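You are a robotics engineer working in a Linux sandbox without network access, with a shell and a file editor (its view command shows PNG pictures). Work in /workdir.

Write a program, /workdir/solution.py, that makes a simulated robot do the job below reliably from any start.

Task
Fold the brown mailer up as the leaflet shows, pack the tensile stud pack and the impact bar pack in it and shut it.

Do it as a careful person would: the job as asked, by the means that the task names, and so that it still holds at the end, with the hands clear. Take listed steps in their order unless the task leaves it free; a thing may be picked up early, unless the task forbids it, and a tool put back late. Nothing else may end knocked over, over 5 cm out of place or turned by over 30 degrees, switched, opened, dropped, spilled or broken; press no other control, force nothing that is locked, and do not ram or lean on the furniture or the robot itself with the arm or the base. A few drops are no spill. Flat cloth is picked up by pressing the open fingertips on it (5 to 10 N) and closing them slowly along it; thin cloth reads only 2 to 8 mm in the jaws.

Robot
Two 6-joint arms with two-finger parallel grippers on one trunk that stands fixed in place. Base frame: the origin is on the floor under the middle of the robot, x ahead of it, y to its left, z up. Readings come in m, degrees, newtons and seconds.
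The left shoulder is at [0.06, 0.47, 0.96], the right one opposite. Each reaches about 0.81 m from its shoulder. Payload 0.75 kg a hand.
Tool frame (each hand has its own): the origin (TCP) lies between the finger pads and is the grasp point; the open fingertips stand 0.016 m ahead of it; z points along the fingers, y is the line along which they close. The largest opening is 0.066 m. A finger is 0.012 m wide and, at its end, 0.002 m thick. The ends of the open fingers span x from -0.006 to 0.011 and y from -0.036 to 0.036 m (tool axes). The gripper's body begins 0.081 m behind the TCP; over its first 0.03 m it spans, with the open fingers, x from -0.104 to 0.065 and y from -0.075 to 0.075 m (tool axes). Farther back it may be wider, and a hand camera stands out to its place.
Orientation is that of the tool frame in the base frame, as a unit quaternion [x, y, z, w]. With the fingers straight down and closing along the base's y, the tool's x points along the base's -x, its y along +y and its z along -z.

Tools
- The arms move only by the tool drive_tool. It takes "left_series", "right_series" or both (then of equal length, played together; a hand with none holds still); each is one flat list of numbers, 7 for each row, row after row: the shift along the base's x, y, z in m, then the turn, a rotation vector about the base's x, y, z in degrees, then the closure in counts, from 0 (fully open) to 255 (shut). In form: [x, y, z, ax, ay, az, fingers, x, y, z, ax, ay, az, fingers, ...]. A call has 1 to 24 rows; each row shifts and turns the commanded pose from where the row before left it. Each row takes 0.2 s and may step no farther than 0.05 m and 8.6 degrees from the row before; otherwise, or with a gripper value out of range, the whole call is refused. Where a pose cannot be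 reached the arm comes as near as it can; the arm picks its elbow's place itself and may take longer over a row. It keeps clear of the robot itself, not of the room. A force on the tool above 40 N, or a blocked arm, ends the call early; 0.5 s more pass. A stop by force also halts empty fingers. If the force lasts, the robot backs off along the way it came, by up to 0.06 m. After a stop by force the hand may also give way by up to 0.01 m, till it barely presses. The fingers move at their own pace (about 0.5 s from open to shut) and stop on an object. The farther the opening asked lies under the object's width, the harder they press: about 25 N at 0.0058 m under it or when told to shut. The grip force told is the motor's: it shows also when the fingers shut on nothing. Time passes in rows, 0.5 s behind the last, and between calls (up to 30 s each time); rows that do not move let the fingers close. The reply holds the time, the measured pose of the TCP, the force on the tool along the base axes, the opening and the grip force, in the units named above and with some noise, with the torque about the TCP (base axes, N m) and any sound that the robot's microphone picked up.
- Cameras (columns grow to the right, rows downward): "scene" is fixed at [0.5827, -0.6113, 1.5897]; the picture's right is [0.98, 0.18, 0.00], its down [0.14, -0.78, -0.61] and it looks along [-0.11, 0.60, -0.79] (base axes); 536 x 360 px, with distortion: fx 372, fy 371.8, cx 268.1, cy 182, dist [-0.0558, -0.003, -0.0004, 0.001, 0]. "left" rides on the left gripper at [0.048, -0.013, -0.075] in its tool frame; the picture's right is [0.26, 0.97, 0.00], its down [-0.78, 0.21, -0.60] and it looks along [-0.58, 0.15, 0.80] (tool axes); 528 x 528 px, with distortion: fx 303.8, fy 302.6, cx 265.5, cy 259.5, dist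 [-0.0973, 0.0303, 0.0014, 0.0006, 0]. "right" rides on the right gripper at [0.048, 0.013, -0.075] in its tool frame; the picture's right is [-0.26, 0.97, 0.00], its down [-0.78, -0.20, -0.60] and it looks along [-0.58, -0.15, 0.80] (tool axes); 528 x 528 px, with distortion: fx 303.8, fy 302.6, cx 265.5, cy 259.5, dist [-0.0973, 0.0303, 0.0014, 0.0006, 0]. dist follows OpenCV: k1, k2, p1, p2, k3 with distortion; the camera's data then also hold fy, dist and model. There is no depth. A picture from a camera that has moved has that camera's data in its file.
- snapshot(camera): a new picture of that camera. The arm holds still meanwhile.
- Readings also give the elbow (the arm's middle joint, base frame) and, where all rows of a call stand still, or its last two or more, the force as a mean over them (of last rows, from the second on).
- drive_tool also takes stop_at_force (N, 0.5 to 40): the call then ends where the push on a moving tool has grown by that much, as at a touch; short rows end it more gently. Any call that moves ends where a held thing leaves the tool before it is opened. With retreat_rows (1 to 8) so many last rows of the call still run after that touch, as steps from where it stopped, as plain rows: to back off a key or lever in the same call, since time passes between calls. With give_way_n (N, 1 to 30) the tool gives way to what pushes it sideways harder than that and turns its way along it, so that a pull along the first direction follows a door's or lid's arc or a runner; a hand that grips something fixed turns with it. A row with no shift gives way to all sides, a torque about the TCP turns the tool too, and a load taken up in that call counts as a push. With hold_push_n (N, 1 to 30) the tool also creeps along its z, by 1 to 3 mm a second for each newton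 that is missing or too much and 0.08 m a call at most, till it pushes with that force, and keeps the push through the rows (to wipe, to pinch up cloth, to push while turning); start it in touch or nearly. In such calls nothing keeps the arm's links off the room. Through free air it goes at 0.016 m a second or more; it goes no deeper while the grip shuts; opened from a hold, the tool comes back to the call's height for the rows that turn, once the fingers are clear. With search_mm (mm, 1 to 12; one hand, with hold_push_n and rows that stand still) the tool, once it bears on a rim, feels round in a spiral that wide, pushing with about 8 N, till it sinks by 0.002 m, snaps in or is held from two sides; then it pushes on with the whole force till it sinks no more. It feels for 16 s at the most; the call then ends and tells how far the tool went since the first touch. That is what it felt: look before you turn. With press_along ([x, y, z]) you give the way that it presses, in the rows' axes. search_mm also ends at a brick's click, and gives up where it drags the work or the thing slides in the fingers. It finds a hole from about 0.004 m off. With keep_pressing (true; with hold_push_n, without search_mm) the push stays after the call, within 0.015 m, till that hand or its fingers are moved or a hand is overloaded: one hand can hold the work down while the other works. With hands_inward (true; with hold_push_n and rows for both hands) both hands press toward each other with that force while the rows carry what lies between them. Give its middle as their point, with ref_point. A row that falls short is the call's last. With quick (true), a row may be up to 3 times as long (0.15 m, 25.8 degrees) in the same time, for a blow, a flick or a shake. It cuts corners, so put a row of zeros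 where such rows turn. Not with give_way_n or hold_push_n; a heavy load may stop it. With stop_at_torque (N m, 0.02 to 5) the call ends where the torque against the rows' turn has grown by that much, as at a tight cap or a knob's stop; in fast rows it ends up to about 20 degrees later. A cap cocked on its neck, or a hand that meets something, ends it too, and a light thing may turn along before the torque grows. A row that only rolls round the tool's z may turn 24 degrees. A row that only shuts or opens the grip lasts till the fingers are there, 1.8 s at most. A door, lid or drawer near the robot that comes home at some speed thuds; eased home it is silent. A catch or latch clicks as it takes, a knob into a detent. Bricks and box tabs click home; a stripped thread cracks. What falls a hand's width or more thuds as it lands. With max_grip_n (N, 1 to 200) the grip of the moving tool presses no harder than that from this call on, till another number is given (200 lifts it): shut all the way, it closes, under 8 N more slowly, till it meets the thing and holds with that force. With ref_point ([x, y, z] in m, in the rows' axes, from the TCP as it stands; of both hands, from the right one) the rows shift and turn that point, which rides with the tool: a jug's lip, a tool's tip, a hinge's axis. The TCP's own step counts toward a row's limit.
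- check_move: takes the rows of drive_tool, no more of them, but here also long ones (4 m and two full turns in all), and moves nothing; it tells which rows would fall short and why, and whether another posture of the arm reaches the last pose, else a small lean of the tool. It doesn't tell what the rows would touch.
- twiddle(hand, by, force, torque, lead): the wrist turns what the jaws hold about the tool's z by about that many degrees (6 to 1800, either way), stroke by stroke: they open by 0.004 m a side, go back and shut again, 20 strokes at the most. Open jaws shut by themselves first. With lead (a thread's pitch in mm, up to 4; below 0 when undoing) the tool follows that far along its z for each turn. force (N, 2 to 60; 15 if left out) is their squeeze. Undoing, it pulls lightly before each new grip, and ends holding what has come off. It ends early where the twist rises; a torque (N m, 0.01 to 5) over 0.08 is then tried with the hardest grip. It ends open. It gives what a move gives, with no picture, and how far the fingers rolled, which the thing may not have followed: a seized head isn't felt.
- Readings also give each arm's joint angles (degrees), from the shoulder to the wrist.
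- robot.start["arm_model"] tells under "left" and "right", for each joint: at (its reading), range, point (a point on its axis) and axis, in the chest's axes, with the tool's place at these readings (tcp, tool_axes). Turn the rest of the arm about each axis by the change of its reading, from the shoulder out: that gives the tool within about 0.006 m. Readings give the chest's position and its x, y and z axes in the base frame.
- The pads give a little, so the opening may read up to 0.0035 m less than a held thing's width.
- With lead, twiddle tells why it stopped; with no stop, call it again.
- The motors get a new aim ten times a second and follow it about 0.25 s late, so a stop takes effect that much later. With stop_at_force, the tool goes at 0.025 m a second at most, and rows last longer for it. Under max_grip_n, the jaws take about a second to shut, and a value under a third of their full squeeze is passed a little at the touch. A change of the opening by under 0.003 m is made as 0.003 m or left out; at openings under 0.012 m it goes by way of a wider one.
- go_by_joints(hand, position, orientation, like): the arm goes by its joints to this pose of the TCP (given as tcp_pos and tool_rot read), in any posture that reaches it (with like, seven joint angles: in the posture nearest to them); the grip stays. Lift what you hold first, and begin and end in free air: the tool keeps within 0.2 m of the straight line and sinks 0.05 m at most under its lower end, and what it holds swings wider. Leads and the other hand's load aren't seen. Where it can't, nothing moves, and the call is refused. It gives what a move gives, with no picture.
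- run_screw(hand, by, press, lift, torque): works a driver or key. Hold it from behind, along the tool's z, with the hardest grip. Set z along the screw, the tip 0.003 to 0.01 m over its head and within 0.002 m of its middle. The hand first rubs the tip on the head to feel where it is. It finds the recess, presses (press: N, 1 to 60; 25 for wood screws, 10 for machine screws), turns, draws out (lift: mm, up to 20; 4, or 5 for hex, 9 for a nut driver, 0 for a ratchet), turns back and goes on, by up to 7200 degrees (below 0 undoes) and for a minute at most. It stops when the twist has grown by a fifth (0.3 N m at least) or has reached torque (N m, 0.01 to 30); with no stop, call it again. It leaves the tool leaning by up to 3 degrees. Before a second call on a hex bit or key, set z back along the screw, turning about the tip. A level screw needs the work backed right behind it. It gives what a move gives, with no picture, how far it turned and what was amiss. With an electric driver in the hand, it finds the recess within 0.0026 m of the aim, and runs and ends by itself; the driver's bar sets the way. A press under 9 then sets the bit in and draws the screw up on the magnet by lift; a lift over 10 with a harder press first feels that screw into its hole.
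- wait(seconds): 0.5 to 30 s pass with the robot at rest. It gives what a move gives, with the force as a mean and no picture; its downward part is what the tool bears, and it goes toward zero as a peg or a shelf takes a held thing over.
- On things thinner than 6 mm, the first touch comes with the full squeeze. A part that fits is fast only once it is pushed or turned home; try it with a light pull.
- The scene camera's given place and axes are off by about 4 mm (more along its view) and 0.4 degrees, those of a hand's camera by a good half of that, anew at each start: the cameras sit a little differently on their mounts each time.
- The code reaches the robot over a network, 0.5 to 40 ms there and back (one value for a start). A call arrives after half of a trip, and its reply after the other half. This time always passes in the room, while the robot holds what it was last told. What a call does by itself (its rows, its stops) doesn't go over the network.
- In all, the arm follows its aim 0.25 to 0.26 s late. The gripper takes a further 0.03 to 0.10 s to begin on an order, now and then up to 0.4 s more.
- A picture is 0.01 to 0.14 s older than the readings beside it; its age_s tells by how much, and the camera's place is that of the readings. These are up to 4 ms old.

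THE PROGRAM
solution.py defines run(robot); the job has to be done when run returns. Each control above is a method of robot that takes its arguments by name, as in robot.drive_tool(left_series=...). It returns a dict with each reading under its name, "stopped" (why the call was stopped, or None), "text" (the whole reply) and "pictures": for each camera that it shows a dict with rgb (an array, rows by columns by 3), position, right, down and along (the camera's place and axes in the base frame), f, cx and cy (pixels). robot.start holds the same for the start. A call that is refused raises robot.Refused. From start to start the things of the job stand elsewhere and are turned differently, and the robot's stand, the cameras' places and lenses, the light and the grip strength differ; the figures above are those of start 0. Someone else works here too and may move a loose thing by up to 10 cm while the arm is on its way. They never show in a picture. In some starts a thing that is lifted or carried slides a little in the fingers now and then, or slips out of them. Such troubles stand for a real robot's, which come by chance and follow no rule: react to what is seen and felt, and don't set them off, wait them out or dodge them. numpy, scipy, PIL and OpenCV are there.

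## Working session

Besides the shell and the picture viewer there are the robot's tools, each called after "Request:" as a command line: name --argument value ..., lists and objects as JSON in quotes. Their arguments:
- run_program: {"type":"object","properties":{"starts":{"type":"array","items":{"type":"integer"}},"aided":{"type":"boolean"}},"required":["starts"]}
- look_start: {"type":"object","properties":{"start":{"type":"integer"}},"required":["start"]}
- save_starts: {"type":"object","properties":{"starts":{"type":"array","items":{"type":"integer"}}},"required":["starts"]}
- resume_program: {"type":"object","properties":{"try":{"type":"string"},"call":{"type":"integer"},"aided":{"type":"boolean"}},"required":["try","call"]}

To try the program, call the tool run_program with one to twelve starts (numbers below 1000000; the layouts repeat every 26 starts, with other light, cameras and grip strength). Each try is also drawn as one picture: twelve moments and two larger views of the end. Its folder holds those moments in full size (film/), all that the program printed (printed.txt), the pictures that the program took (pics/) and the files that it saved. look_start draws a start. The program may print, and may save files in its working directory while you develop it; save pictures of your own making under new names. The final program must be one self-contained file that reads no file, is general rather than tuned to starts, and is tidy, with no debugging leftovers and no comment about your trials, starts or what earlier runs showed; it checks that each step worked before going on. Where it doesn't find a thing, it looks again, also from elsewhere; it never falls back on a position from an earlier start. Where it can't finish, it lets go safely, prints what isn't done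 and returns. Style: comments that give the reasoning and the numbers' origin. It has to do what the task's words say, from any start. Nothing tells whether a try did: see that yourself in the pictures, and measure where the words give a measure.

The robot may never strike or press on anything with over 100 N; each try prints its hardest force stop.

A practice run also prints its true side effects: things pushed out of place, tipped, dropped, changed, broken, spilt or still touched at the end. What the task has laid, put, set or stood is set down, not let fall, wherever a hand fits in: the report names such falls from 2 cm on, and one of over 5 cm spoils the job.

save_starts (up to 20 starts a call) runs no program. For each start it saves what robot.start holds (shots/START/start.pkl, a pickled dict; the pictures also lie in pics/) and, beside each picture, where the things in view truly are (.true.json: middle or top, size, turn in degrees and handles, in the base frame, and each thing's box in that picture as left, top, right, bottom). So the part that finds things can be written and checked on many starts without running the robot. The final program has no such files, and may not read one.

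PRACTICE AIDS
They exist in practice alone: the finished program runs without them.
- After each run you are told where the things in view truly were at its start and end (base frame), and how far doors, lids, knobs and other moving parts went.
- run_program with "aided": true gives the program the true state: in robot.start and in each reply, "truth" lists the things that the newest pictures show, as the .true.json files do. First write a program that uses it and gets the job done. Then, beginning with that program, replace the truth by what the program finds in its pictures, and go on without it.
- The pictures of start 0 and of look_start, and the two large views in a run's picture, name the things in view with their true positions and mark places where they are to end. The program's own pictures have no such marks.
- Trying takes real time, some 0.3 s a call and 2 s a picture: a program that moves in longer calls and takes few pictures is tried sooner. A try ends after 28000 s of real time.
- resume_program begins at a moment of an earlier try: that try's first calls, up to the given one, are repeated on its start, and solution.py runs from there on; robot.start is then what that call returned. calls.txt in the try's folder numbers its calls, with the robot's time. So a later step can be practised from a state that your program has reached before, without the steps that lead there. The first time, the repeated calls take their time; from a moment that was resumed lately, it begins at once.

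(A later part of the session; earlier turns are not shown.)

```bash
cd /workdir && sed -n 100,260p runs/116_start252/log.txt | grep -v "touch_down\|travel" | cut -c1-220; cat dev/probe.py | head -120
```

```text
146 arrive:1067<carry:2839<fetch:3207 r [414.1  50.8  41.1] e[-1.5  0.1 -0.5] F[-0.5 -4.5  2.1] w66
147 settle:1059<arrive:1068<carry:2839 r [415.4  51.2  41.3] e[-0.2  0.5 -0.3] F[ 0.5  2.2 -0.2] w66
  at hand True [ 0.4 -0.1 -1.5 -1.1  0.9  0.4]
149 carry:2848<fetch:3207<action:3612 r [415.2  62.4  15.3] e[ 0.9 -1.1  0.9] F[ 0.2  3.  -3.5] w66
150 settle:1059<carry:2849<fetch:3207 r [414.6  63.9  14.9] e[0.3 0.4 0.4] F[ 0.2  2.1 -2.8] w66
151 grip:1080<pinch:1084<carry:2861 r [414.7  66.6  15.4] e[0.4 3.2 0.9] F[-0.2 -1.8  1.4] w42
152 carry:2867<fetch:3207<action:3612 r [413.5  63.9  38.3] e[-0.8  0.5 -0.2] F[ 0.3  1.2 -0.4] w42
  at hand True [-0.7  0.  -1.6  0.8  0.9 -0.1]
154 carry:2869<fetch:3207<action:3612 r [531.4 -30.6  36.3] e[ 1.1 -3.2 -2.7] F[-0.5  0.5 -2.3] w42
155 settle:1059<carry:2870<fetch:3207 r [526.9 -28.   37.6] e[-3.4 -0.6 -1.3] F[ 0.3 -0.9  1.7] w42
156 settle:1059<carry:2870<fetch:3207 r [527.7 -27.3  39.1] e[-2.7  0.1  0.2] F[0.9 0.7 1.2] w42
157 settle:1059<carry:2870<fetch:3207 r [529.4 -27.1  39. ] e[-1.   0.3  0. ] F[ 0.2 -0.1  1. ] w42
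  at hand True [-0.1  0.  -0.1  0.1  0.6  0. ]
159 carry:2877<fetch:3207<action:3612 r [529.7 -23.   13.2] e[0.3 0.9 0.6] F[-0.2 -0.7  0. ] w42
160 carry:2880<fetch:3207<action:3612 r [530.2 -22.5   6.9] e[0.8 1.5 2.3] F[ 0.1  0.1 -0.1] w42
161 grip:1080<release:1090<carry:2890 r [530.3 -22.4   7. ] e[0.8 1.5 2.4] F[ 0.  -0.   0.3] w49
162 carry:2891<fetch:3207<action:3612 r [529.6 -22.8  31.4] e[0.2 1.2 2.8] F[-0.2 -0.6 -0.6] w49
163 carry:2892<fetch:3207<action:3612 r [529.9 -20.9 101.9] e[0.5 3.1 3.3] F[0.7 1.  0.3] w49
  see ten [ 606. -229.  747.] 60 in box [531. -26.   5.] mat [544. -95.   6.] board [546. -55.  53.] None
move in ten 31 [373.  51. 752.] -85
DONE bring the tensile stud pack within reach
MARK loosen the front wall call 166 t 268
    share fitted 0.99 250 [245.5 160.3 -44.3]
179 slide_blank:2543<position:2612 l [-64.9  41.8   3.3] e[-1.  -0.7  0.2] F[ 5.   5.9 -3.2] w0 r [130.2 -16.1   2.4] e[2.6 0.  0.4] F[ -0.8  -4.  -12.7] w0
180 slide_blank:2543<position:2612 l [-56.   55.2   3.1] e[0.4 1.  0. ] F[ 6.7  5.8 -0.8] w0 r [130.3 -29.3   2.3] e[5.9 2.6 0.3] F[ -2.5  -4.6 -13.7] w0
181 slide_blank:2543<position:2612 l [-45.8  69.2   3.1] e[1.7 4.4 0.1] F[ 6.7  4.2 -2. ] w0 r [123.9 -46.2   2.2] e[5.1 0.6 0.2] F[ -4.3  -3.3 -15.7] w0
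182 slide_blank:2543<position:2612 l [-36.6  77.9   3.3] e[1.1 3.7 0.2] F[ 7.4  3.5 -3.9] w0 r [114.7 -60.    2.4] e[4.2 0.5 0.4] F[ -6.1  -1.3 -16.7] w0
183 slide_blank:2547<position:2612 l [-8.8 90.4 66.1] e[-0.3 -0.1  0. ] F[0.1 0.3 3.8] w0 r [125.5 -78.3  69.4] e[1.1 0.8 0.3] F[ 0.  -1.2  0. ] w0
    share track 0.9 706 [256.  160.9 -67.5]
    share track 0.91 707 [256.  160.9 -67.5]
  look 189 box [256.  160.9 -67.5] 
    share fitted 0.93 515 [256.5 161.1 -67.7]
202 slide_blank:2543<position:2612 l [-125.3   53.2    2.1] e[-0.7 -0.3  0. ] F[ 2.4  5.9 -8.4] w0 r [124.  -23.9   2.2] e[ 2.3 -1.1  0.1] F[ -5.3  -0.6 -18.3] w0
203 slide_blank:2547<position:2612 l [-109.5   69.6   68.7] e[1.2 0.3 0. ] F[-0.4  0.2  2.8] w0 r [134.1 -26.5  72.1] e[-0.2 -1.5  0.6] F[-0.9  1.3 -0.9] w0
    share track 0.93 627 [256.5 163.3 -76.3]
    share track 0.93 627 [256.5 163.3 -76.3]
  look 210 box [256.5 163.3 -76.3] 
    share fitted 0.93 391 [256.9 163.5 -76.3]
223 slide_blank:2543<position:2612 l [-129.     2.4    3.3] e[ 0.9 -0.4  0.3] F[-0.7  6.5 -6. ] w0 r [125.7  -5.    1.2] e[-0.3 -0.1 -0. ] F[ -1.3  -4.8 -14.5] w0
224 slide_blank:2547<position:2612 l [-121.2   33.1   65.5] e[ 0.8  0.  -0.3] F[-0.9 -0.2  1.8] w0 r [124.6  -4.4  72.5] e[-1.9 -0.3  1.2] F[-1.9  1.7 -3.7] w0
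    share track 0.89 718 [255.2 163.8 -77.6]
    share track 0.9 719 [255.2 163.8 -77.6]
  look 230 box [255.2 163.8 -77.6] 
    share fitted 0.92 503 [255.3 164.  -77.5]
242 slide_blank:2543<position:2612 l [-53.5  21.2   3.3] e[2.1 1.2 0.3] F[ -0.   -5.5 -15.3] w0 r [144.6   2.2   2. ] e[ 0.7 -1.5 -0. ] F[ 5.   1.3 -7. ] w0
243 slide_blank:2543<position:2612 l [-41.1  11.    3.3] e[-0.1  1.1  0.2] F[  0.6  -5.8 -16.1] w0 r [159.1   4.9   2.2] e[-0.3 -2.6  0.2] F[ 6.2  1.1 -6.1] w0
244 slide_blank:2543<position:2612 l [-26.4   0.1   3.3] e[-0.5  0.3  0.2] F[  1.6  -5.4 -16.1] w0 r [175.    9.    2.2] e[ 1.  -2.   0.2] F[ 6.   1.5 -6.2] w0
245 slide_blank:2543<position:2612 l [-10.8 -10.1   3.3] e[-0.3  0.3  0.2] F[  2.2  -4.8 -15.4] w0 r [189.3  13.4   2.1] e[ 1.1 -1.1  0.1] F[ 5.6  2.  -6.9] w0
246 slide_blank:2543<position:2612 l [  6.  -21.7   3.5] e[ 0.7 -0.9  0.5] F[  3.   -3.7 -14.5] w0 r [205.   17.9   2. ] e[3.2 0.  0. ] F[ 5.3  1.8 -6.6] w0
247 slide_blank:2543<position:2612 l [ 21.6 -30.4   3.4] e[0.2 0.7 0.4] F[  2.9  -4.6 -16.6] w0 r [217.8  21.    2. ] e[ 3.  0. -0.] F[ 5.3  1.8 -5.6] w0
248 slide_blank:2543<position:2612 l [ 39.3 -41.9   3.5] e[ 1.4 -0.6  0.5] F[  2.3  -4.3 -14.8] w0 r [231.9  23.9   1.9] e[ 4.7  0.1 -0.1] F[ 4.2  2.3 -5.3] w0
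249 slide_blank:2547<position:2612 l [40.6 -7.8 65.3] e[ 0.3  2.1 -0.5] F[ 0.6 -0.7 -2.3] w0 r [240.3  28.1  71.8] e[ 0.1 -0.4  0.5] F[ 2.1 -2.1  3.4] w0
    share track 0.9 622 [245.1  57.3 -54.6]
    share track 0.91 620 [245.1  57.3 -54.6]
  look 255 box [245.1  57.3 -54.6] 
    share fitted 0.93 439 [245.4  57.5 -54.6]
266 slide_blank:2543<position:2612 l [-139.9   54.4    3.8] e[ 0.9  3.2 -0. ] F[ 1.7  4.5 -5.1] w0 r [116.3   7.2   2.7] e[3.8 3.4 0.2] F[ -6.8   2.7 -18. ] w0
267 slide_blank:2543<position:2612 l [-151.9   77.5    3.6] e[ 1.3  5.2 -0.2] F[ 2.2  3.9 -3.7] w0 r [99.7 12.1  2.6] e[3.3 4.5 0.1] F[ -7.1   2.1 -14.3] w0
268 slide_blank:2543<position:2612 l [-162.5   97.6    3.6] e[ 2.3  4.5 -0.2] F[ 0.7  3.6 -5.1] w0 r [82.4 15.3  3. ] e[2.7 3.7 0.4] F[ -7.7   2.2 -15.6] w0
269 slide_blank:2543<position:2612 l [-174.2  118.5    3.6] e[ 1.8  4.8 -0.2] F[ 1.8  4.  -1.1] w0 r [62.6 18.6  2.9] e[0.2 3.  0.4] F[ -6.8   1.8 -14.4] w0
270 slide_blank:2543<position:2612 l [-185.3  140.7    3.9] e[1.3 6.7 0.1] F[ 1.2  2.3 -4.6] w0 r [43.2 21.   3. ] e[-1.3  1.2  0.4] F[ -7.1   2.9 -17. ] w0
271 slide_blank:2543<position:2612 l [-194.6  159.5    3.6] e[ 2.   5.6 -0.2] F[-0.5  1.2 -6. ] w0 r [25.3 26.8  2.9] e[-0.8  2.5  0.4] F[ -8.    4.4 -18.5] w0
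272 slide_blank:2543<position:2612 l [-203.1  173.5    3.4] e[ 3.2 -0.  -0.4] F[ 0.2  3.5 -7.2] w0 r [ 9.3 32.2  2.9] e[2.2 3.3 0.4] F[ -9.2   5.5 -20.3] w0
273 slide_blank:2547<position:2612 l [-168.3  195.1   60.7] e[0.5 0.2 0.2] F[0.2 0.1 0.3] w0 r [30.1 23.6 71.3] e[1.2 1.3 1.9] F[-0.4 -0.1 -0.4] w0
    share track 0.9 674 [253.2 178.7 -77.4]
    share track 0.91 674 [253.2 178.7 -77.4]
  look 279 box [253.2 178.7 -77.4] 
===== loosen the front wall call 279 t 468
FAILED 279 there is no room at the front wall ['action:3612', 'loosen_front:2097', 'need:41']
280 free:3491<let_go:3498<let_go:3609 l [-91.9 134.6 274.6] e[-0.2  0.   0.3] F[ 0.4  0.2 -1. ] w66
281 leave:1075<free:3494<let_go:3498 l [-101.   143.5  342.4] e[ 0.9  0.4 -0.6] F[-0.3  0.2  1.7] w66
282 free:3491<let_go:3498<let_go:3609 r [209.1 -14.4 179.1] e[ 0.2 -0.1  0.2] F[ 0.  -0.1  0. ] w66
283 leave:1075<free:3494<let_go:3498 r [272.7  -7.  207.7] e[-0.   1.4  0.5] F[-0.4 -0.1 -0.9] w66
    share track 0.89 611 [253.1 178.6 -77.3]
    share track 0.9 658 [253.2 178.8 -77.3]
  look 289 box [253.2 178.8 -77.3] 
    share fitted 0.93 464 [253.4 179.2 -77.4]
302 slide_blank:2543<position:2612 l [-112.6    1.     3. ] e[1.5 0.7 0.2] F[  3.2  -1.  -14.3] w0 r [143.8  -3.3   1.7] e[ 1.9 -0.5 -0.1] F[ 6.4 -2.2 -7.1] w0
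303 slide_blank:2547<position:2612 l [-107.6   33.5   65.5] e[-0.3  1.3  0.1] F[ 0.1 -0.6  1. ] w0 r [154.4  -4.3  72.6] e[ 0.2 -0.1  1.7] F[-0.3  0.2 -0.9] w0
    share track 0.9 605 [255.7 165.7 -78.5]
    share track 0.91 606 [255.7 165.6 -78.4]
  look 309 box [255.7 165.6 -78.4] 
    share fitted 0.91 414 [256.2 165.9 -78.5]


# ---- development probe (not part of the final program) ----
import sys as _sys, pickle as _pickle, traceback as _tb, time as _time
_S = dict(n=0, truth={}, t=0, log=open('log.txt', 'a'))
def _log(*a): print(*a, file=_S['log'], flush=True)
def _who():
    f = _sys._getframe(2); out = []
    while f and len(out) < 3:
        if f.f_code.co_name not in ('drive', 'move', 'to', 'follow', '_drive', '_call', 'call', 'attempt', 'repeat_until', '<lambda>', '_carry_out', 'carry_out', 'run', '<module>', '<genexpr>', '<listcomp>') and f.f_code.co_filename == _log.__code__.co_filename:
            out.append(f'{f.f_code.co_name}:{f.f_lineno}')
        f = f.f_back
    return '<'.join(out)
_call0 = Cell.call
def _call(self, control, **k):
    r = _call0(self, control, **k); _S['n'] += 1; _S['t'] = r.get('time', _S['t'])
    for t in r.get('truth', []): _S['truth'][t['name']] = t
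    odd = [l for l in r['text'].split('\n') if l.startswith('heard') or 'out of reach' in l]
    if r.get('stopped') or odd: _log('  !!', _S['n'], r.get('stopped'), *[l[:200] for l in odd])
    if control == 'drive_tool':
        _log(_S['n'], _who(), *[f"{h[0]} {Hand(self, h).point.round(1)} e{(Hand(self, h).point - Hand(self, h).aim).round(1)} F{Hand(self, h).force.round(1)} w{self.arms[h].opening:.0f}" for h in HANDS if h + '_series' in k])
    return r
Cell.call = _call
def _state(cell):
    out = f"box {place_of(cell.box).round(1)} " + ' '.join(f"{''.join(w[0] for w in n.split()) if ' ' in n else n}={a:.0f}" for n, a in cell.angles.items() if abs(a) > 3)
    m = _S['truth'].get('brown mailer')
    if m: out += f"\n      TRUE {(np.array(m['centre'][:2]) * 1000).round(1)} {m['yaw']} tilt {m['tilt']} " + ' '.join(f"{n[13:]}={t['now']:.0f}" for n, t in _S['truth'].items() if n.startswith('brown mailer') and 'now' in t and abs(t['now']) > 3)
    return out
_look0 = look
def look(cell, *a, **k): _look0(cell, *a, **k); _log('  look', _S['n'], _state(cell))
_fit0 = fit
def fit(model, *a, **k):
    r = _fit0(model, *a, **k); who = _sys._getframe(1).f_code.co_name
    if who in ('fitted', 'track'): _log('    share', who, round(float(r), 2), getattr(model, 'edges_seen', None), place_of(model.pose).round(1))
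    return r
_see0 = see_pack
def see_pack(cell, pack):
    _see0(cell, pack); t = _S['truth'].get(pack.name)
    _log('  see', pack.name[:3], pack.centre.round(), round(yaw_of(pack.pose)), 'in box', apply(inverse(cell.box), pack.centre).round(), 'mat', apply(inverse(cell.mat), pack.centre).round(), 'board', place_of(cell.board).round(), t and ('TRUE', (np.array(t['centre']) * 1000).round(), t['yaw'], t['tilt']))
_hand0 = see_at_hand
def see_at_hand(cell, pack):
    T = pack.pose; ok = _hand0(cell, pack); _log('  at hand', ok, difference(T, pack.pose).round(1)); return ok
_choose0 = choose_move
def choose_move(cell, pack):
    m = _choose0(cell, pack); _log('move', m.kind, m.pack.name[:3], round(m.cost), m.goal[:3, 3].round(), round(yaw_of(m.goal))); return m
_recover0 = recover
def recover(cell, creases):
    e = _sys.exc_info(); _log('FAILED', _S['n'], e[1], [f'{f.name}:{f.lineno}' for f in _tb.extract_tb(e[2])][1:]); _recover0(cell, creases)
_letgo0 = let_go
def let_go(cell):
    e = _sys.exc_info()
    if e[0] and not issubclass(e[0], Setback): _log('CRASH', _tb.format_exc())
    _letgo0(cell)
_carry_out0 = carry_out
def carry_out(cell, step):
    def action(c): _log('=====', step.task, 'call', _S['n'], 't', round(_S['t'])); step.action(c)
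    try:
        with open(f"state_{_S['n']}.pkl", 'wb') as f: f.write(_pickle.dumps(_plain({k: v for k, v in vars(cell).items() if k != 'robot'})))
        _log('MARK', step.task, 'call', _S['n'], 't', round(_S['t']))
    except Exception as e: _log('no state', e)
    _carry_out0(cell, step._replace(action=action)); _log('DONE' if step.done() else 'SKIPPED', step.task)
def _plain(v):
    if isinstance(v, dict): return {k: _plain(x) for k, x in v.items()}
    if isinstance(v, list): return [_plain(x) for x in v]
    if isinstance(v, (Arm, Chain, Camera, Pack)): return {'__class__': type(v).__name__, **_plain(vars(v))}
    return v
def _revive(v):
    if isinstance(v, list): return [_revive(x) for x in v]
    if not isinstance(v, dict): return v
    v = {k: _revive(x) for k, x in v.items()}
    if '__class__' not in v: return v
    c = globals()[v.pop('__class__')]; o = c.__new__(c); vars(o).update(v); return o
```

View /workdir/runs/116_start252/film.png

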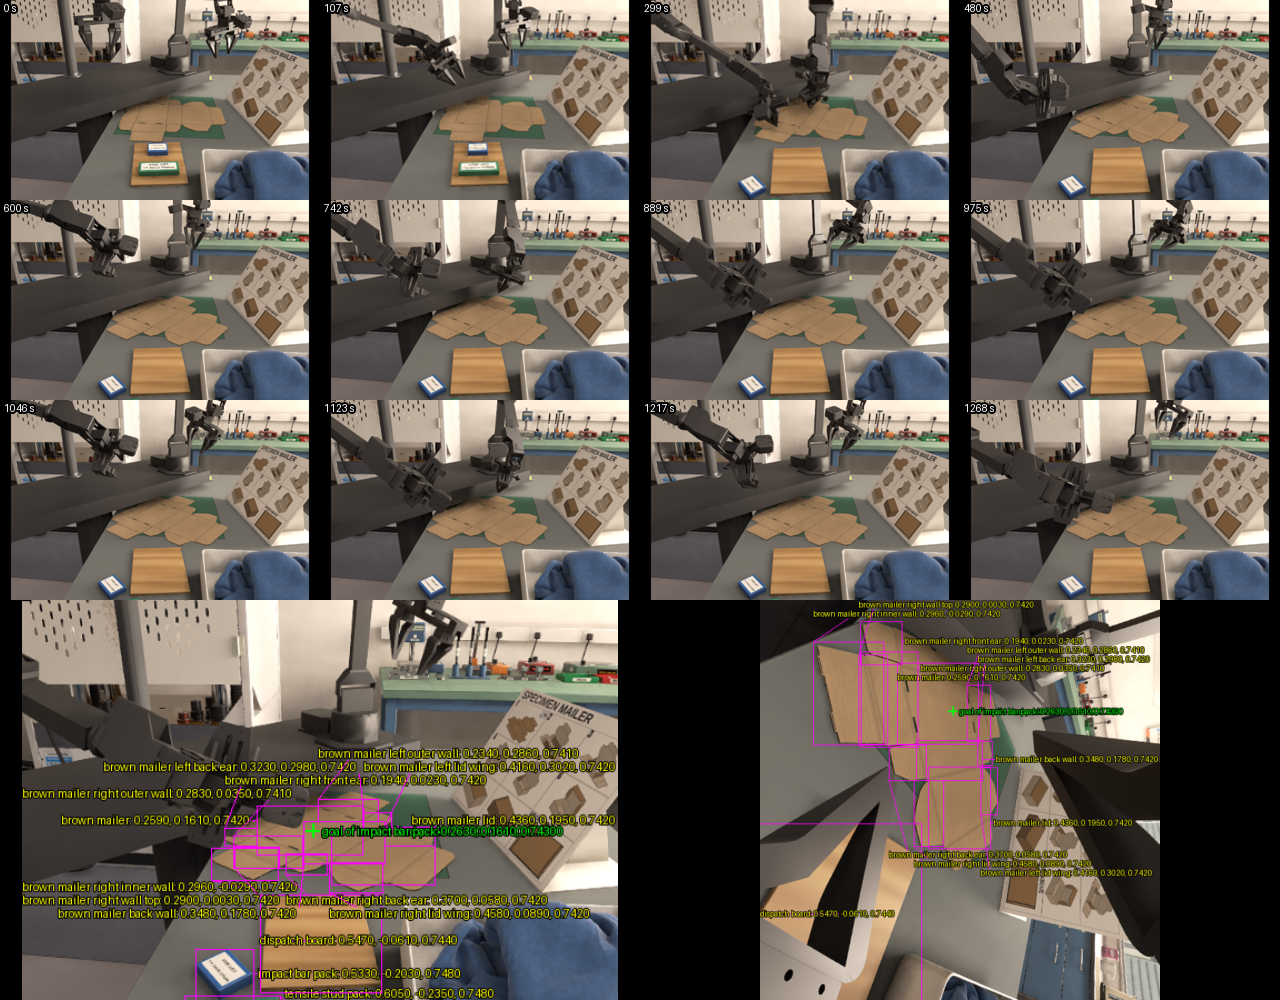

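```bash
cd /workdir && cat dev/off.py; cat dev/dry2.py; cat src/j_job.py
```

```text
"""offline helpers: load a state and rebuild cameras from saved pictures"""
import sys, os, json, pickle, glob, cv2, numpy as np
src=''.join(open(f).read() for f in sorted(glob.glob('/workdir/src/*.py')))
exec(compile(src,'sol','exec'),globals())
def _revive(v):
    if isinstance(v, list): return [_revive(x) for x in v]
    if not isinstance(v, dict): return v
    v = {k: _revive(x) for k, x in v.items()}
    if '__class__' not in v: return v
    c = globals()[v.pop('__class__')]; o = c.__new__(c); vars(o).update(v); return o
def state(d,n):
    cell=Cell.__new__(Cell); vars(cell).update(_revive(pickle.load(open(f'{d}/state_{n}.pkl','rb')))); return cell
def picture(d,n):
    j=json.load(open(f'{d}/pics/{n}.json')); j['rgb']=cv2.imread(f'{d}/pics/{n}.png')[...,::-1].copy(); return j
def cam(cell,d,n,opening=OPEN):
    p=picture(d,n); name=n.split('_')[1]; c=Camera(p)
    if name=='scene': c.pose=cell.scene_correction@c.pose
    else:
        arm=cell.arms[name]
        first=Camera(picture(d,'000_'+name)) if os.path.exists(f'{d}/pics/000_{name}.json') else arm.camera
        if not hasattr(arm,'mount0'):
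            # nominal mount from the stated figures
            s=1 if name=='right' else -1
            arm.mount0=pose(nearest_rotation(np.column_stack([(-.26*s,.97,0),(-.78,-.205*s,-.6),(-.58,-.15*s,.8)])),(48,13*s,-75))
            arm.mount0=pose(arm.camera_mount[:3,:3],arm.mount0[:3,3])
        T=c.pose@inverse(arm.mount0); q=arm.nominal.solve(T,arm.nominal.posture(T))[0]
        T=arm.chain.pose(q+arm.offset); c.pose=T@arm.camera_mount; c.hand=name; c.tool=T
        c.clear_pixels=pixels_beside_fingers(c,T,opening)
    c.image=cv2.GaussianBlur(p['rgb'].astype(np.float32),(0,0),.7); c.rgb=p['rgb']; return c
def draw(c,*models,size=400,text=''):
    im=c.rgb[...,::-1].copy()
    for m,col in zip(models,((0,255,255),(255,0,255),(255,255,0))):
        s=sights(m,c)
        if s is not None:
            for p in s.pixels: cv2.circle(im,tuple(int(v) for v in p),1,col,-1)
    k=size/im.shape[1]; im=cv2.resize(im,None,fx=k,fy=k); o=np.zeros((size,size,3),np.uint8); o[:im.shape[0]]=im[:size]; cv2.putText(o,text,(5,15),0,.5,(0,255,255),1); return o
def sheet(ims,path='/tmp/m.png',n=4):
    ims=list(ims)
    while len(ims)%n: ims.append(ims[0]*0)
    cv2.imwrite(path,np.vstack([np.hstack(ims[i:i+n]) for i in range(0,len(ims),n)]))
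# plans a whole job for ideal arms: python dry2.py LAYOUT...
import sys,pickle,json,os,time,glob,traceback,numpy as np
os.makedirs('/tmp/dry2',exist_ok=True); os.chdir('/tmp/dry2')
exec(compile(''.join(open(f).read() for f in sorted(glob.glob('/workdir/src/*.py'))),'/tmp/dry2/all.py','exec'))
OUT=[]
class Fake:
    class Refused(Exception): pass
def _drive(s,rows,**k):
    for h in rows: a=s.arms[h]; a.q=a.q_goal.copy()
Cell.drive=_drive; Cell.call=Cell.snapshot=Cell.anchor=Arm.learn=lambda *a,**k:None
def look(cell,ranges=None,hands=HANDS,**k):
    for h in hands: a=cell.arms[h]; a.q=a.q_goal=a.chain.posture(PARK[h]); a.closure=0; a.push=ZERO
glance=check_board=lambda *a:None
def clicked(c): return True
def see_pack(c,P): P.seen=True; P.pose=upright((*P.centre[:2],rest_height(c,P.centre)),yaw_of(P.pose)); look(c,hands=['right'])
def see_at_hand(c,P): c.arms['right'].opening=P.width; return True
Hand.pinch=lambda *a:None
_plan=Hand.plan
def plan(s,*a,**k):
    r=_plan(s,*a,**k)
    if r.cost>60: OUT.append(f'{sys._getframe(1).f_code.co_name}:{r.cost:.0f}')
    return r
Hand.plan=plan
_cm=choose_move
def choose_move(c,p): m=_cm(c,p); OUT.append(f"{m.kind if len(m.route)!=9 else 'drag'}-{m.pack.name[0]}{m.cost:.0f}"); return m
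_rec=recover
def recover(c,x): e=sys.exc_info(); OUT.append(f'FAIL({e[1]} {[f.name for f in traceback.extract_tb(e[2])][1:4]})'); _rec(c,x)
_mr=make_room
def make_room(c): _mr(c); OUT.append(f'room{folding_room(c.board):.0f}')
def world(n):
    r=Fake(); r.start=pickle.load(open(f'/workdir/shots/{n%26}/start.pkl','rb')); c=Cell(r); look(c)
    T={t['name']:t for t in json.load(open(f'/workdir/shots/{n%26}/pics/000_scene.true.json'))['things']}; m=T['brown mailer']
    X=shift([*np.random.default_rng(n).normal(0,4,2),0]); c.box=X@c.lying_at(m['centre'][0]*1000,m['centre'][1]*1000,m['yaw'])
    c.mat=X@pickle.load(open('/workdir/dev/mats.pkl','rb'))[n%26]; x,y,a=pickle.load(open('/workdir/dev/boards.pkl','rb'))[n%26]; c.board=c.board_home=X@upright((x,y,748),a); c.packs=the_packs()
    for P in c.packs: P.pose=X@upright(np.array(T[P.name]['centre'])*1000,T[P.name]['yaw']); P.seen=True
    return c
for n in map(int,sys.argv[1:]):
    OUT.clear(); t=time.time(); c=world(n)
    try:
        for s in steps_of(c):
            if os.environ.get('ONLY')=='ready' and s.needed: break
            carry_out(c,s)
        restore_board(c); end='ok'
    except Setback as e: end=f'STOPPED {s.task}: {e}'
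    print(n,end,round(time.time()-t),*OUT,flush=True)
# ----------------------------------------------------------------------------------------------------------------------
# The job
# ----------------------------------------------------------------------------------------------------------------------

# A step names what it does, how to see that it is done, the stage that the mailer is positioned for first, and the
# creases that may have changed if it goes wrong. A step that only eases later ones isn't needed.
Step = namedtuple('Step', 'task action done stage creases needed', defaults=(None, (), True))


def steps_of(cell):
    def beyond(angle, *names):
        return min(cell.angles[name] for name in names) > angle

    def walls_held():  # ears that are folded in keep their walls up
        return any(beyond(40, ear) for ear in EARS)

    steps = [Step('make room', make_room, partial(room_made, cell), needed=False)]
    steps += [Step(f'bring the {pack.name} within reach', partial(fetch, pack=pack), partial(getattr, pack, 'handy'),
                   needed=False) for pack in sorted(cell.packs, key=lambda pack: norm(pack.centre - SHOULDER['right']))]
    steps += [Step('loosen the front wall', loosen_front, partial(beyond, 7, 'front'), 'loosen', ('front',)),
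              Step('raise the back wall', raise_back, lambda: beyond(70, 'back') or walls_held(), 'back',
                   ('back', 'lid')),
              Step('raise the front wall', raise_front, lambda: beyond(72, 'front') or walls_held(), 'front',
                   ('front',))]
    steps += [Step(f'fold the {side.hand} ears in', partial(fold_ears, side=side),
                   lambda side=side: not open_ears(cell, side), 'sides', side.ears) for side in (RIGHT, LEFT)]
    steps += [Step(f'roll the {side.hand} wall in', partial(latch_side, side=side),
                   lambda side=side: side.hand in cell.latched, 'sides', side.walls) for side in (RIGHT, LEFT)]
    steps += [Step(f'pack the {pack.name}', partial(fetch, pack=pack), partial(getattr, pack, 'packed'), 'close')
              for pack in cell.packs]
    return steps + [
        Step('fold the wings in', fold_wings, lambda: beyond(25, 'lid') and beyond(70, *WINGS), 'close',
             ('lid',) + WINGS),
        Step('lower the lid', lower_lid, partial(beyond, 42, 'lid'), None, ('lid',), needed=False),
        Step('tuck the flap in', tuck_in, partial(beyond, 80, 'tuck'), None, ('lid', 'tuck')),
        Step('shut the lid', press_lid_home, lambda: cell.lid_pressed and beyond(177 - cell.angles['back'], 'lid'),
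             None, ('lid',))]


def let_go(cell):
    """Takes the push off both hands, opens what they pinch, and draws them back; upward if nothing else works."""
    def free(hand, way):
        arm = hand.arm
        arm.q_goal, arm.push = arm.q, ZERO
        attempt(cell.drive, {hand.name: [arm.row()]})
        if arm.pinching:
            hand.release(min(OPEN, arm.opening + 12))
        hand.leave(way)

    cell.holder, stuck = None, [Hand(cell, name) for name in HANDS]
    for way in (None, None, EZ * 60):
        stuck = [hand for hand in stuck if not attempt(free, hand, way)]


def recover(cell, creases):
    """After a setback, finds out what has become of the mailer and of the creases that were being worked on."""
    let_go(cell)
    options = dict(ranges={name: (cell.angles[name] - 40, cell.angles[name] + 40, 3) for name in creases})
    for side in SIDES:
        if creases == side.walls and cell.angles[side.outer] > 80:
            options = dict(either=(side.rolled, side.sprung))
    need(any(attempt(look, cell, slack=18, **options) for _ in range(3)), 'the hands cannot get clear to look')


def carry_out(cell, step):
    cell.ease, cell.wariness, trouble, shunned = 1., 0, 'the card does not stay', []
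    for tried in range(5 if step.needed else 2):
        if step.done():
            return
        creases = ()
        try:
            if step.stage:
                position(cell, step.stage, shunned)
            creases = step.creases
            step.action(cell)
        except (Setback, cell.robot.Refused) as setback:
            trouble = setback
            recover(cell, creases)
            if tried:  # with the mailer elsewhere the arms take other postures
                shunned.append((cell.box, 10))
    need(step.done() or not step.needed, trouble)


def take_stock(cell):
    survey(cell)
    cell.packs = the_packs()
    for pack in cell.packs:
        pack.pose = cell.board
        see_pack(cell, pack)
    cell.board_home = cell.board
    look(cell)


def run(robot):
    cell, steps = Cell(robot), None
    try:
        take_stock(cell)
        steps = steps_of(cell)
        while steps:
            carry_out(cell, steps[0])
            steps.pop(0)
    except Exception as error:  # whatever has gone wrong, the hands mustn't be left on the work
        undone = 'the whole job' if steps is None else '; '.join(step.task for step in steps if step.needed)
        print(f'Stopped: {error}. Not done: {undone}.')
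        with suppress(robot.Refused):
            let_go(cell)
        return
    if not attempt(restore_board, cell):
        let_go(cell)
    print('The mailer is folded, packed and shut.')
```

```bash
cd /workdir && sed -n 1,330p src/f_folding.py
```

```text
# ----------------------------------------------------------------------------------------------------------------------
# Ways to touch the card. A crease is elastic up to about 13 degrees and keeps about 0.6 of what it is bent beyond,
# more when it is held for a while; so a wall that is to stand at 85 degrees is folded to 145.
# ----------------------------------------------------------------------------------------------------------------------

def hold_way(spots, lean=45, force=20, **options):
    """Shut fingers come down on the flat card at one of these spots (x, y, cost)."""
    turns = turns_within(lean + 1)
    points = np.repeat([(x, y, SKIN) for x, y, _ in spots], len(turns), 0)
    cost = np.concatenate([(lean_of(turns) / 30) ** 2 + spot[2] for spot in spots])
    return [Waypoint(points, np.tile(turns, (len(spots), 1, 1)), normal=-EZ, cost=cost, back=back,
                     force=-EZ * force * (back == 0), **options) for back in (70, 30, 0)]


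def touch_down(hand, point, force):
    hand.to(point + EZ * 6, speed=60, free=True)
    hand.settle()
    hand.to(point, speed=25)
    hand.to(point, -EZ * force, hold=1)


def hold_along(hand, route, force):
    force *= hand.cell.ease ** .5
    hand.arrive(route[:2])
    glance(hand.cell, hand.other.name)
    touch_down(hand, route[-1].point, force)
    hand.cell.holder = hand.name, force


def hold_down(hand, spots, room, force, lean=45, cost=None):
    """Holds the mailer on the mat, clear of the room that the other hand is going to need."""
    waypoints, other = hold_way(spots, lean, force), hand.other.arm
    if cost:
        waypoints[-1].cost += cost(waypoints[-1])
    avoid = np.vstack([room, swept_balls(other, [(other.goal, other.goal_opening)])])
    hold_along(hand, hand.plan(waypoints, rigid=True, avoid=avoid), force)


def lowest_corner(R, y):
    corners = vec((0, y, 16), (9.5, y, 16))
    return corners[corners @ R[2] < (corners @ R[2]).min() + .3].mean(0)


def jaws(point, out, lean, opening, face=.5, low=True, **options):
    """A waypoint for jaws that open along `out` and lean out that way; the planner may tilt them sideways.

    A positive `face` works with the outer finger's pad, a negative one with the inner finger's back, that far from the
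    pad. With `low` it is the fingertip's lowest corner that goes to the point.
    """
    turns, tips, cost = [], [], []
    for tilt in range(-45, 46, 9):
        for flip in (1, -1):
            turns.append(rot(np.cross(EZ, out) * lean) @ rot(out * tilt) @ frame(-EZ, out * flip))
            y = flip * np.sign(face) * (opening / 2 + abs(face))
            tips.append(lowest_corner(turns[-1], y) if low else (TIP[0], y, TIP[2]))
            cost.append((tilt / 30) ** 2)
    return Waypoint(point, turns, opening, tips, cost=cost, **options)


def pinch_way(cell, name, grasps, states, away, back=(65, 35), opening=36, touch=()):
    """The hand takes a panel by its faces and rides on it through these states (angles, pose of the mailer or None).

    `grasps` holds (point, direction of the fingers, cost) on the flat blank, `away` (back, offset) for the retreat.
    """
    turns = np.array([frame((*along, 0), EZ * flip) for _, along, _ in grasps for flip in (1, -1)])
    points = np.repeat([(*point, 0) for point, _, _ in grasps], 2, 0)
    cost = np.repeat([grasp[2] for grasp in grasps], 2) / len(states)

    def at(angles, box, offset=ZERO, **options):
        T = panel_poses(cell.angles_with(angles))[name]
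        return Waypoint(apply(T, points) + offset, T[:3, :3] @ turns, cost=cost, angles=angles, ignore=(name,),
                        touch=touch, box=box, **options)

    return ([at(*states[0], back=d, opening=opening) for d in (*back, 0)] + [at(*state) for state in states]
            + [at(*states[-1], offset, back=d, opening=14) for d, offset in away])


class Edge:
    """A free edge of the flat blank, to be pried up by `top` degrees about a hinge.

    The finger pushes against the edge with `push` and lifts with `lift`, which its friction of about 0.5 has to bear.
    `fade` lessens the push with the angle. With `insist` the hand makes up for what it has fallen behind.
    """

    def __init__(self, point, out, hinge, top, lift, push, panels, axis=None, fade=((25, 50), (1, .6)), insist=False):
        self.point, self.out, self.hinge = vec(*point, -SKIN), out, vec(*hinge, -SKIN)
        self.axis = np.cross(out, EZ) if axis is None else axis
        self.top, self.lift, self.push, self.panels, self.fade, self.insist = top, lift, push, panels, fade, insist

    def turned(self, angle, offset=ZERO):
        return about(self.hinge + offset, self.axis * angle)

    def way(self):
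        beside = self.point + self.out * 9
        return [jaws(point, self.out, 8, OPEN, 1, ignore=self.panels)
                for point in (beside + EZ * 70, beside + EZ * 9, beside, apply(self.turned(self.top), self.point))]


def pry(hand, route, edge):
    """Lifts an edge by friction, with the pad of the outer finger. The crease keeps enough to get under it later."""
    push, out, beside = edge.push * hand.cell.ease, edge.out, edge.point + edge.out * 9
    hand.arrive(route[:2])
    hand.to(beside - EZ, -EZ * 4, speed=15, hold=1)
    hindered = hand.point[2] < -4.6  # the finger has landed beside the mat, and would push on the mat's edge
    for _ in range(3):
        if hindered:  # it glides just over the mat and comes down next to the card
            glide = EZ * (max(hand.point[2], -SKIN) + 1)
            hand.to(hand.point * LEVEL + glide, ZERO, speed=20)
            hand.to(edge.point * LEVEL + out * 1.5 + glide, speed=20, hold=1)
            hand.to(edge.point + out * 1.5 - EZ, -EZ * 3, speed=15, hold=1)
        hand.to(edge.point * LEVEL + EZ * hand.point[2] - out * 1.5, -out * push - EZ * 3, speed=15, hold=1)
        hindered = (hand.point - edge.point) @ out > 3.5  # in some postures the push wedges the tip on the mat
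        if not hindered:
            break
    for _ in range(3):
        if -hand.force @ out < push * .6:
            hand.to(hand.point - out * 2, speed=15, hold=1)
    # The load comes off the mat bit by bit, so that the joints' friction has turned round before the lift.
    start = hand.point
    hand.move(*[Goal(hand.pose_at(start + EZ * rise), EZ * lift - out * push)
                for rise, lift in ((0, -2), (0, -1), (0, 0), (.4, .4), (.8, .8))], hold=1)
    start = hand.point * LEVEL + start * EZ

    def on_arc(angle, lift=0., loose=0.):
        X = edge.turned(angle, start - edge.point)
        force = X[:3, :3] @ (EZ * lift - out * push * np.interp(angle, *edge.fade))
        return Goal(hand.pose_at(apply(X, start + out * loose)), ZERO if loose else force)

    hand.move(*[on_arc(a, edge.lift * min(1, a / 14)) for a in np.linspace(edge.top / 13, edge.top, 6)], speed=45)
    behind = np.degrees(norm(hand.aim - hand.point) / norm(np.cross(edge.point - edge.hinge, edge.axis)))
    if edge.insist and behind > 4:
        hand.move(on_arc(edge.top + behind, edge.lift * 1.2), speed=45)
    hand.move(on_arc(edge.top - 5, loose=3), on_arc(edge.top * .6, loose=12), speed=25)
    hand.leave((0, 0, 60))


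def folding_force(angle, force, out, down):
    """A push square to a wall, with a share of it downward so that the mailer doesn't slide."""
    return unit(arc(ZERO, 1 - down, angle + 90, out) - down * EZ) * force


OVERFOLD = ((139, 6), (144, 9))  # the last angles and forces of an overfold, for planning


def overfold(hand, stations, name, hinge, out, radius, goal, force):
    """Pushes a wall over in steps, each aimed from where the fingertip has got to, and lets the crease set."""
    def angle():
        d = hand.point - hinge
        return np.degrees(np.arctan2(d[2], d @ out)) - .7

    def push(at, newtons):
        return folding_force(at, newtons, out, np.interp(at, (108, 135), (0, .45)))

    most = 21  # with the joints' friction on top, more would come near the robot's stop at 40 N
    for _ in range(20):
        before = angle()
        if before > goal - 2.5:
            break
        aim = min(before + (10 if before < 125 else 6), goal)
        station = min(stations, key=lambda s: abs(s.angles[name] - aim))
        hand.arm.point = station.tip
        hand.move(Goal(hand.pose_at(arc(hinge, radius, aim + .7, out), station.R), push(aim, force), station.opening),
                  speed=25, hold=1)
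        if force >= most and angle() < before + 1:
            break
        force = min(most, force + np.clip((aim - angle()) * .5, .5, 4))
    hand.to(hand.point, push(angle(), force * .85))
    hand.cell.wait(25)


# ----------------------------------------------------------------------------------------------------------------------
# Leaflet, step 2: the back wall. It carries the lid, so it is raised by the far edge of the lid's left wing.
# ----------------------------------------------------------------------------------------------------------------------

def wing_edge(push=6.2, top=39):
    return Edge((-112, 224.8), heading(109.6), (0, 66), top, 1.8, push, COVER, EX, ((28, 39), (1, .9)))


def raised_wing_edge(back, lid):
    """Where that edge has got to, and its level outward direction."""
    edge = wing_edge()
    return (apply(panel_poses(dict(back=back, lid=lid))[LEFT.wing], edge.point),
            unit(edge.out * (cos(back + lid), 1, 0)))


def heave_way(back, lid):
    """The outer finger hooks under the pried edge and takes the whole cover up to about the vertical."""
    def at(angle, bend, under, offset=ZERO, **options):
        point, out = raised_wing_edge(angle, lid + bend)
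        slope = angle + lid + bend
        lean = np.interp(slope, (55, 100), (38, 23))
        return jaws(point - arc(ZERO, under, max(90 - lean, slope), out) + offset, out, lean, OPEN,
                    angles=dict(back=angle, lid=lid + bend), touch=(LEFT.wing,), **options)

    point, out = raised_wing_edge(back, lid)
    under = min(14, point[2] + .5)
    way = [at(back, 0, under, offset) for offset in (out * 9 + EZ * 70, out * 9, -out * 1.5)]
    for angle in np.linspace(back + 6, min(84, 94 - lid), 8):
        bend = min(angle - back, 10)  # the lid's crease bends elastically under the load
        slope = angle + lid + bend
        way.append(at(angle, bend, np.interp(slope, (15, 45, 85), (under, max(under - 2, 9), 15)),
                      force=arc(ZERO, bend * .15, slope + 90, EY)))
    return way


def heave(hand):
    cell = hand.cell
    route = hand.plan(heave_way(cell.angles['back'], cell.angles['lid']))
    hand.arrive(route[:2])
    slack = 0.  # more than about 4 N along the lid would buckle its crease, so the hand yields outward
    for station in route[2:]:
        slope = station.angles['back'] + station.angles['lid']
        radial, hand.arm.point = arc(ZERO, 1, slope, EY), station.tip
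        point = station.point + radial * slack * np.interp(slope, (60, 90), (1, 0))
        hand.move(Goal(hand.pose_at(point, station.R), station.force, station.opening), speed=50)
        slack += max((hand.point - hand.aim) @ radial - 1.5, 0) * .8
    cell.angles['back'] = 36
    hand.follow(route[-2:-7:-1], 70, loaded=False)
    hand.leave((0, 12, 60))
    look(cell, dict(back=(0, 60), lid=(-6, 50)), [hand.name])


BACK_HINGE = vec(-35, BASE_Y, 0)


def back_way(back, lid):
    """Shut fingers raise the cover from behind, slide down it onto the back wall, and fold that over."""
    def at(point, lean, back_now, lid_now, out=EY, **options):
        return jaws(point, out, lean, 0, -2, angles=dict(back=back_now, lid=lid_now), touch=COVER, **options)

    def on_wing(angle, bend, offset=ZERO, **options):
        point, out = raised_wing_edge(angle, lid + bend)
        slope = angle + lid + bend
        lean = np.interp(slope, (30, 60, 95), (24, 26, 35))
        return at(point - arc(ZERO, 17, max(110 - lean, slope), out) + offset, lean, angle, lid + bend, out, **options)

    def on_wall(angle, lean, lid_now, force):
        return at(arc(BACK_HINGE, 49, angle, EY, SKIN), lean, angle, lid_now, force=force)

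    way = [on_wing(back, 0, EY * 10 + EZ * 70), on_wing(back, 0, EY * 10)]
    top = max(78 - lid, back + 4)
    for share in (.25, .5, .75, 1):
        angle = back + (top - back) * share
        way.append(on_wing(angle, 9 * share, force=arc(ZERO, 1.5 * share, angle + lid + 100, EY)))
    for angle, lean, height in (((top + 88) / 2, 43, 60), (88, 45, 41)):
        bent = min(lid + 6, 102 - angle)
        point = outer_face(dict(back=angle, lid=bent), 'lid', BACK_HINGE[0] - 30, LID_Y + height)[0]
        way.append(at(point, lean, angle, bent, force=-EY * 2.5))
    way += [on_wall(angle, lean, bent, arc(ZERO, force, angle + 90, EY))
            for angle, lean, bent, force in ((92, 45, 0, 4.5), (105, 45, 0, 5), (120, 44, -5, 6.5), (132, 42, -22, 9))]
    way += [on_wall(angle, 42, 104 - angle, folding_force(angle, force + 3, EY, .5)) for angle, force in OVERFOLD]
    retreat = ((0, -25, 45), 42), ((0, 5, 52), 45), ((-20, 30, 110), 40), ((-60, 30, 190), 30)
    return way + [jaws(BACK_HINGE + offset, EY, lean, 0, -2, ignore=COVER) for offset, lean in retreat]


BODY_EDGES = np.float32([box[:3] + box[3:] * u for box in BODY_BOXES for u in grid(*[(-1, 1.1, .5)] * 3)
                         if (abs(u) == 1).sum() > 1])


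def lid_stop_cost(waypoint):
    """The lid swings against the holding gripper as the back wall goes over. That should stop it at about 104 degrees,
    far from its crease and by the lid itself rather than a wing: so it ends leaning back, out of the later work."""
    crease = arc(EY * BASE_Y, WALL_HEIGHT, OVERFOLD[-1][0], EY)
    points = BODY_EDGES @ np.float32(np.swapaxes(waypoint.R, 1, 2)) + np.float32(waypoint.T[:, None, :3, 3] - crease)
    x, y, z = np.moveaxis(points, -1, 0)
    radius, angle = np.hypot(y, z), np.degrees(np.arctan2(z, y))
    any_panel = np.where((abs(x) < np.where(radius < 120, 145, 92)) & (radius < 185), angle, 150).min(1)
    on_lid = np.where((abs(x) < 80) & (radius < 165), angle, 150)
    first = np.arange(len(on_lid)), on_lid.argmin(1)
    return (((on_lid[first] - 104) / 5) ** 2 + (outside(radius[first], 100) / 10) ** 2
            + (outside(on_lid[first] - any_panel, 0, 3) / 2) ** 2)


def raise_back(cell):
    hand = Hand(cell, 'left')
    prying = hand.plan(wing_edge().way(), rigid=True, avoid=())
    later = hand.plan(heave_way(6, 0), avoid=()) + hand.plan(back_way(38, 0), avoid=())[:-4]
    spots = [(x - 20, y, x / 30 + (y + 40) / 25) for x in (0, 30, 60) for y in (-48, -32, -16)]
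    hold_down(hand.other, spots, hand.room_for(prying + later), 20, 54, lid_stop_cost)
    pushes = iter((4, 4.7, 5.4, 6.2))

    def pry_wing():
        # A short, firm pry loosens the back crease; the long one has to be light, or the lid's crease buckles.
        pry(hand, prying, wing_edge(top=20))
        pry(hand, prying, wing_edge(next(pushes)))
        cell.angles.update(back=5, lid=-1)
        look(cell, dict(back=(0, 12, 1), lid=(-4, 20, 1)), [hand.name])

    repeat_until(lambda: raised_wing_edge(cell.angles['back'], cell.angles['lid'])[0][2] > 6, pry_wing, 4,
                 'the lid stays flat')
    repeat_until(lambda: cell.angles['back'] > 18, lambda: heave(hand), 2, 'the back wall stays flat')
    route = hand.plan(back_way(cell.angles['back'], cell.angles['lid']))
    hand.arrive(route[:2])
    for stations, speed in ((route[2:6], 60), (route[6:8], 70), (route[8:10], 70), (route[10:11], 30)):
        hand.follow(stations, speed)
    overfold(hand, route[10:-4], 'back', BACK_HINGE, EY, 49, 146, 5)
    cell.angles.update(back=83, lid=-12)
    hand.follow(route[-4:-2], 60)
    hand.follow(route[-2:], 100, free=True)
    hand.other.leave()
    look(cell, {'back': (0, 100), 'lid': (-40, 70), LEFT.back_ear: (-20, 4), RIGHT.back_ear: (-20, 4)})


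# ----------------------------------------------------------------------------------------------------------------------
# Leaflet, step 2: the front wall. It is short and stiff, so it is loosened first, while the blank is easy to slide.
# ----------------------------------------------------------------------------------------------------------------------

FRONT_HEIGHT = FRONT_END - BASE_Y
FRONT_PRY_XS = (75, 40, -40, -75)


def front_edge(x, top=51, push=10):
    return Edge((x, -FRONT_END), -EY, (0, -BASE_Y), top, 3.4, push, ('front',), insist=top < 45)


def front_way(x, start):
    """The outer finger hooks under the front wall and draws it up and over; the jaws close to stay off the base."""
    hinge, out = vec(x, -BASE_Y, 0), -EY

    def at(point, lean, opening, angle, force=ZERO):
        waypoint = jaws(point, out, lean, opening, angles={'front': angle}, ignore=('front',), force=force)
        # The hand tilts to the right by about 32 degrees, away from the holding hand.
        waypoint.cost = ((np.degrees(np.arcsin(-waypoint.R[:, 0, 2])) - 32) / 30) ** 2
        return waypoint

    edge = arc(hinge, FRONT_HEIGHT, start, out, SKIN)
    below = vec(x, edge[1] - 6, max(edge[2] - 9, 2))
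    way = [at(below + EZ * 70, 14, 62, start), at(below, 14, 62, start)]
    # The wall's angle, the hand's lean and opening, how far the finger reaches under, and how much it draws down.
    for angle, lean, opening, under, draw in ((0, 15, 62, 9, 0), (35, 17, 60, 9, 0), (50, 20, 56, 9, 0),
```

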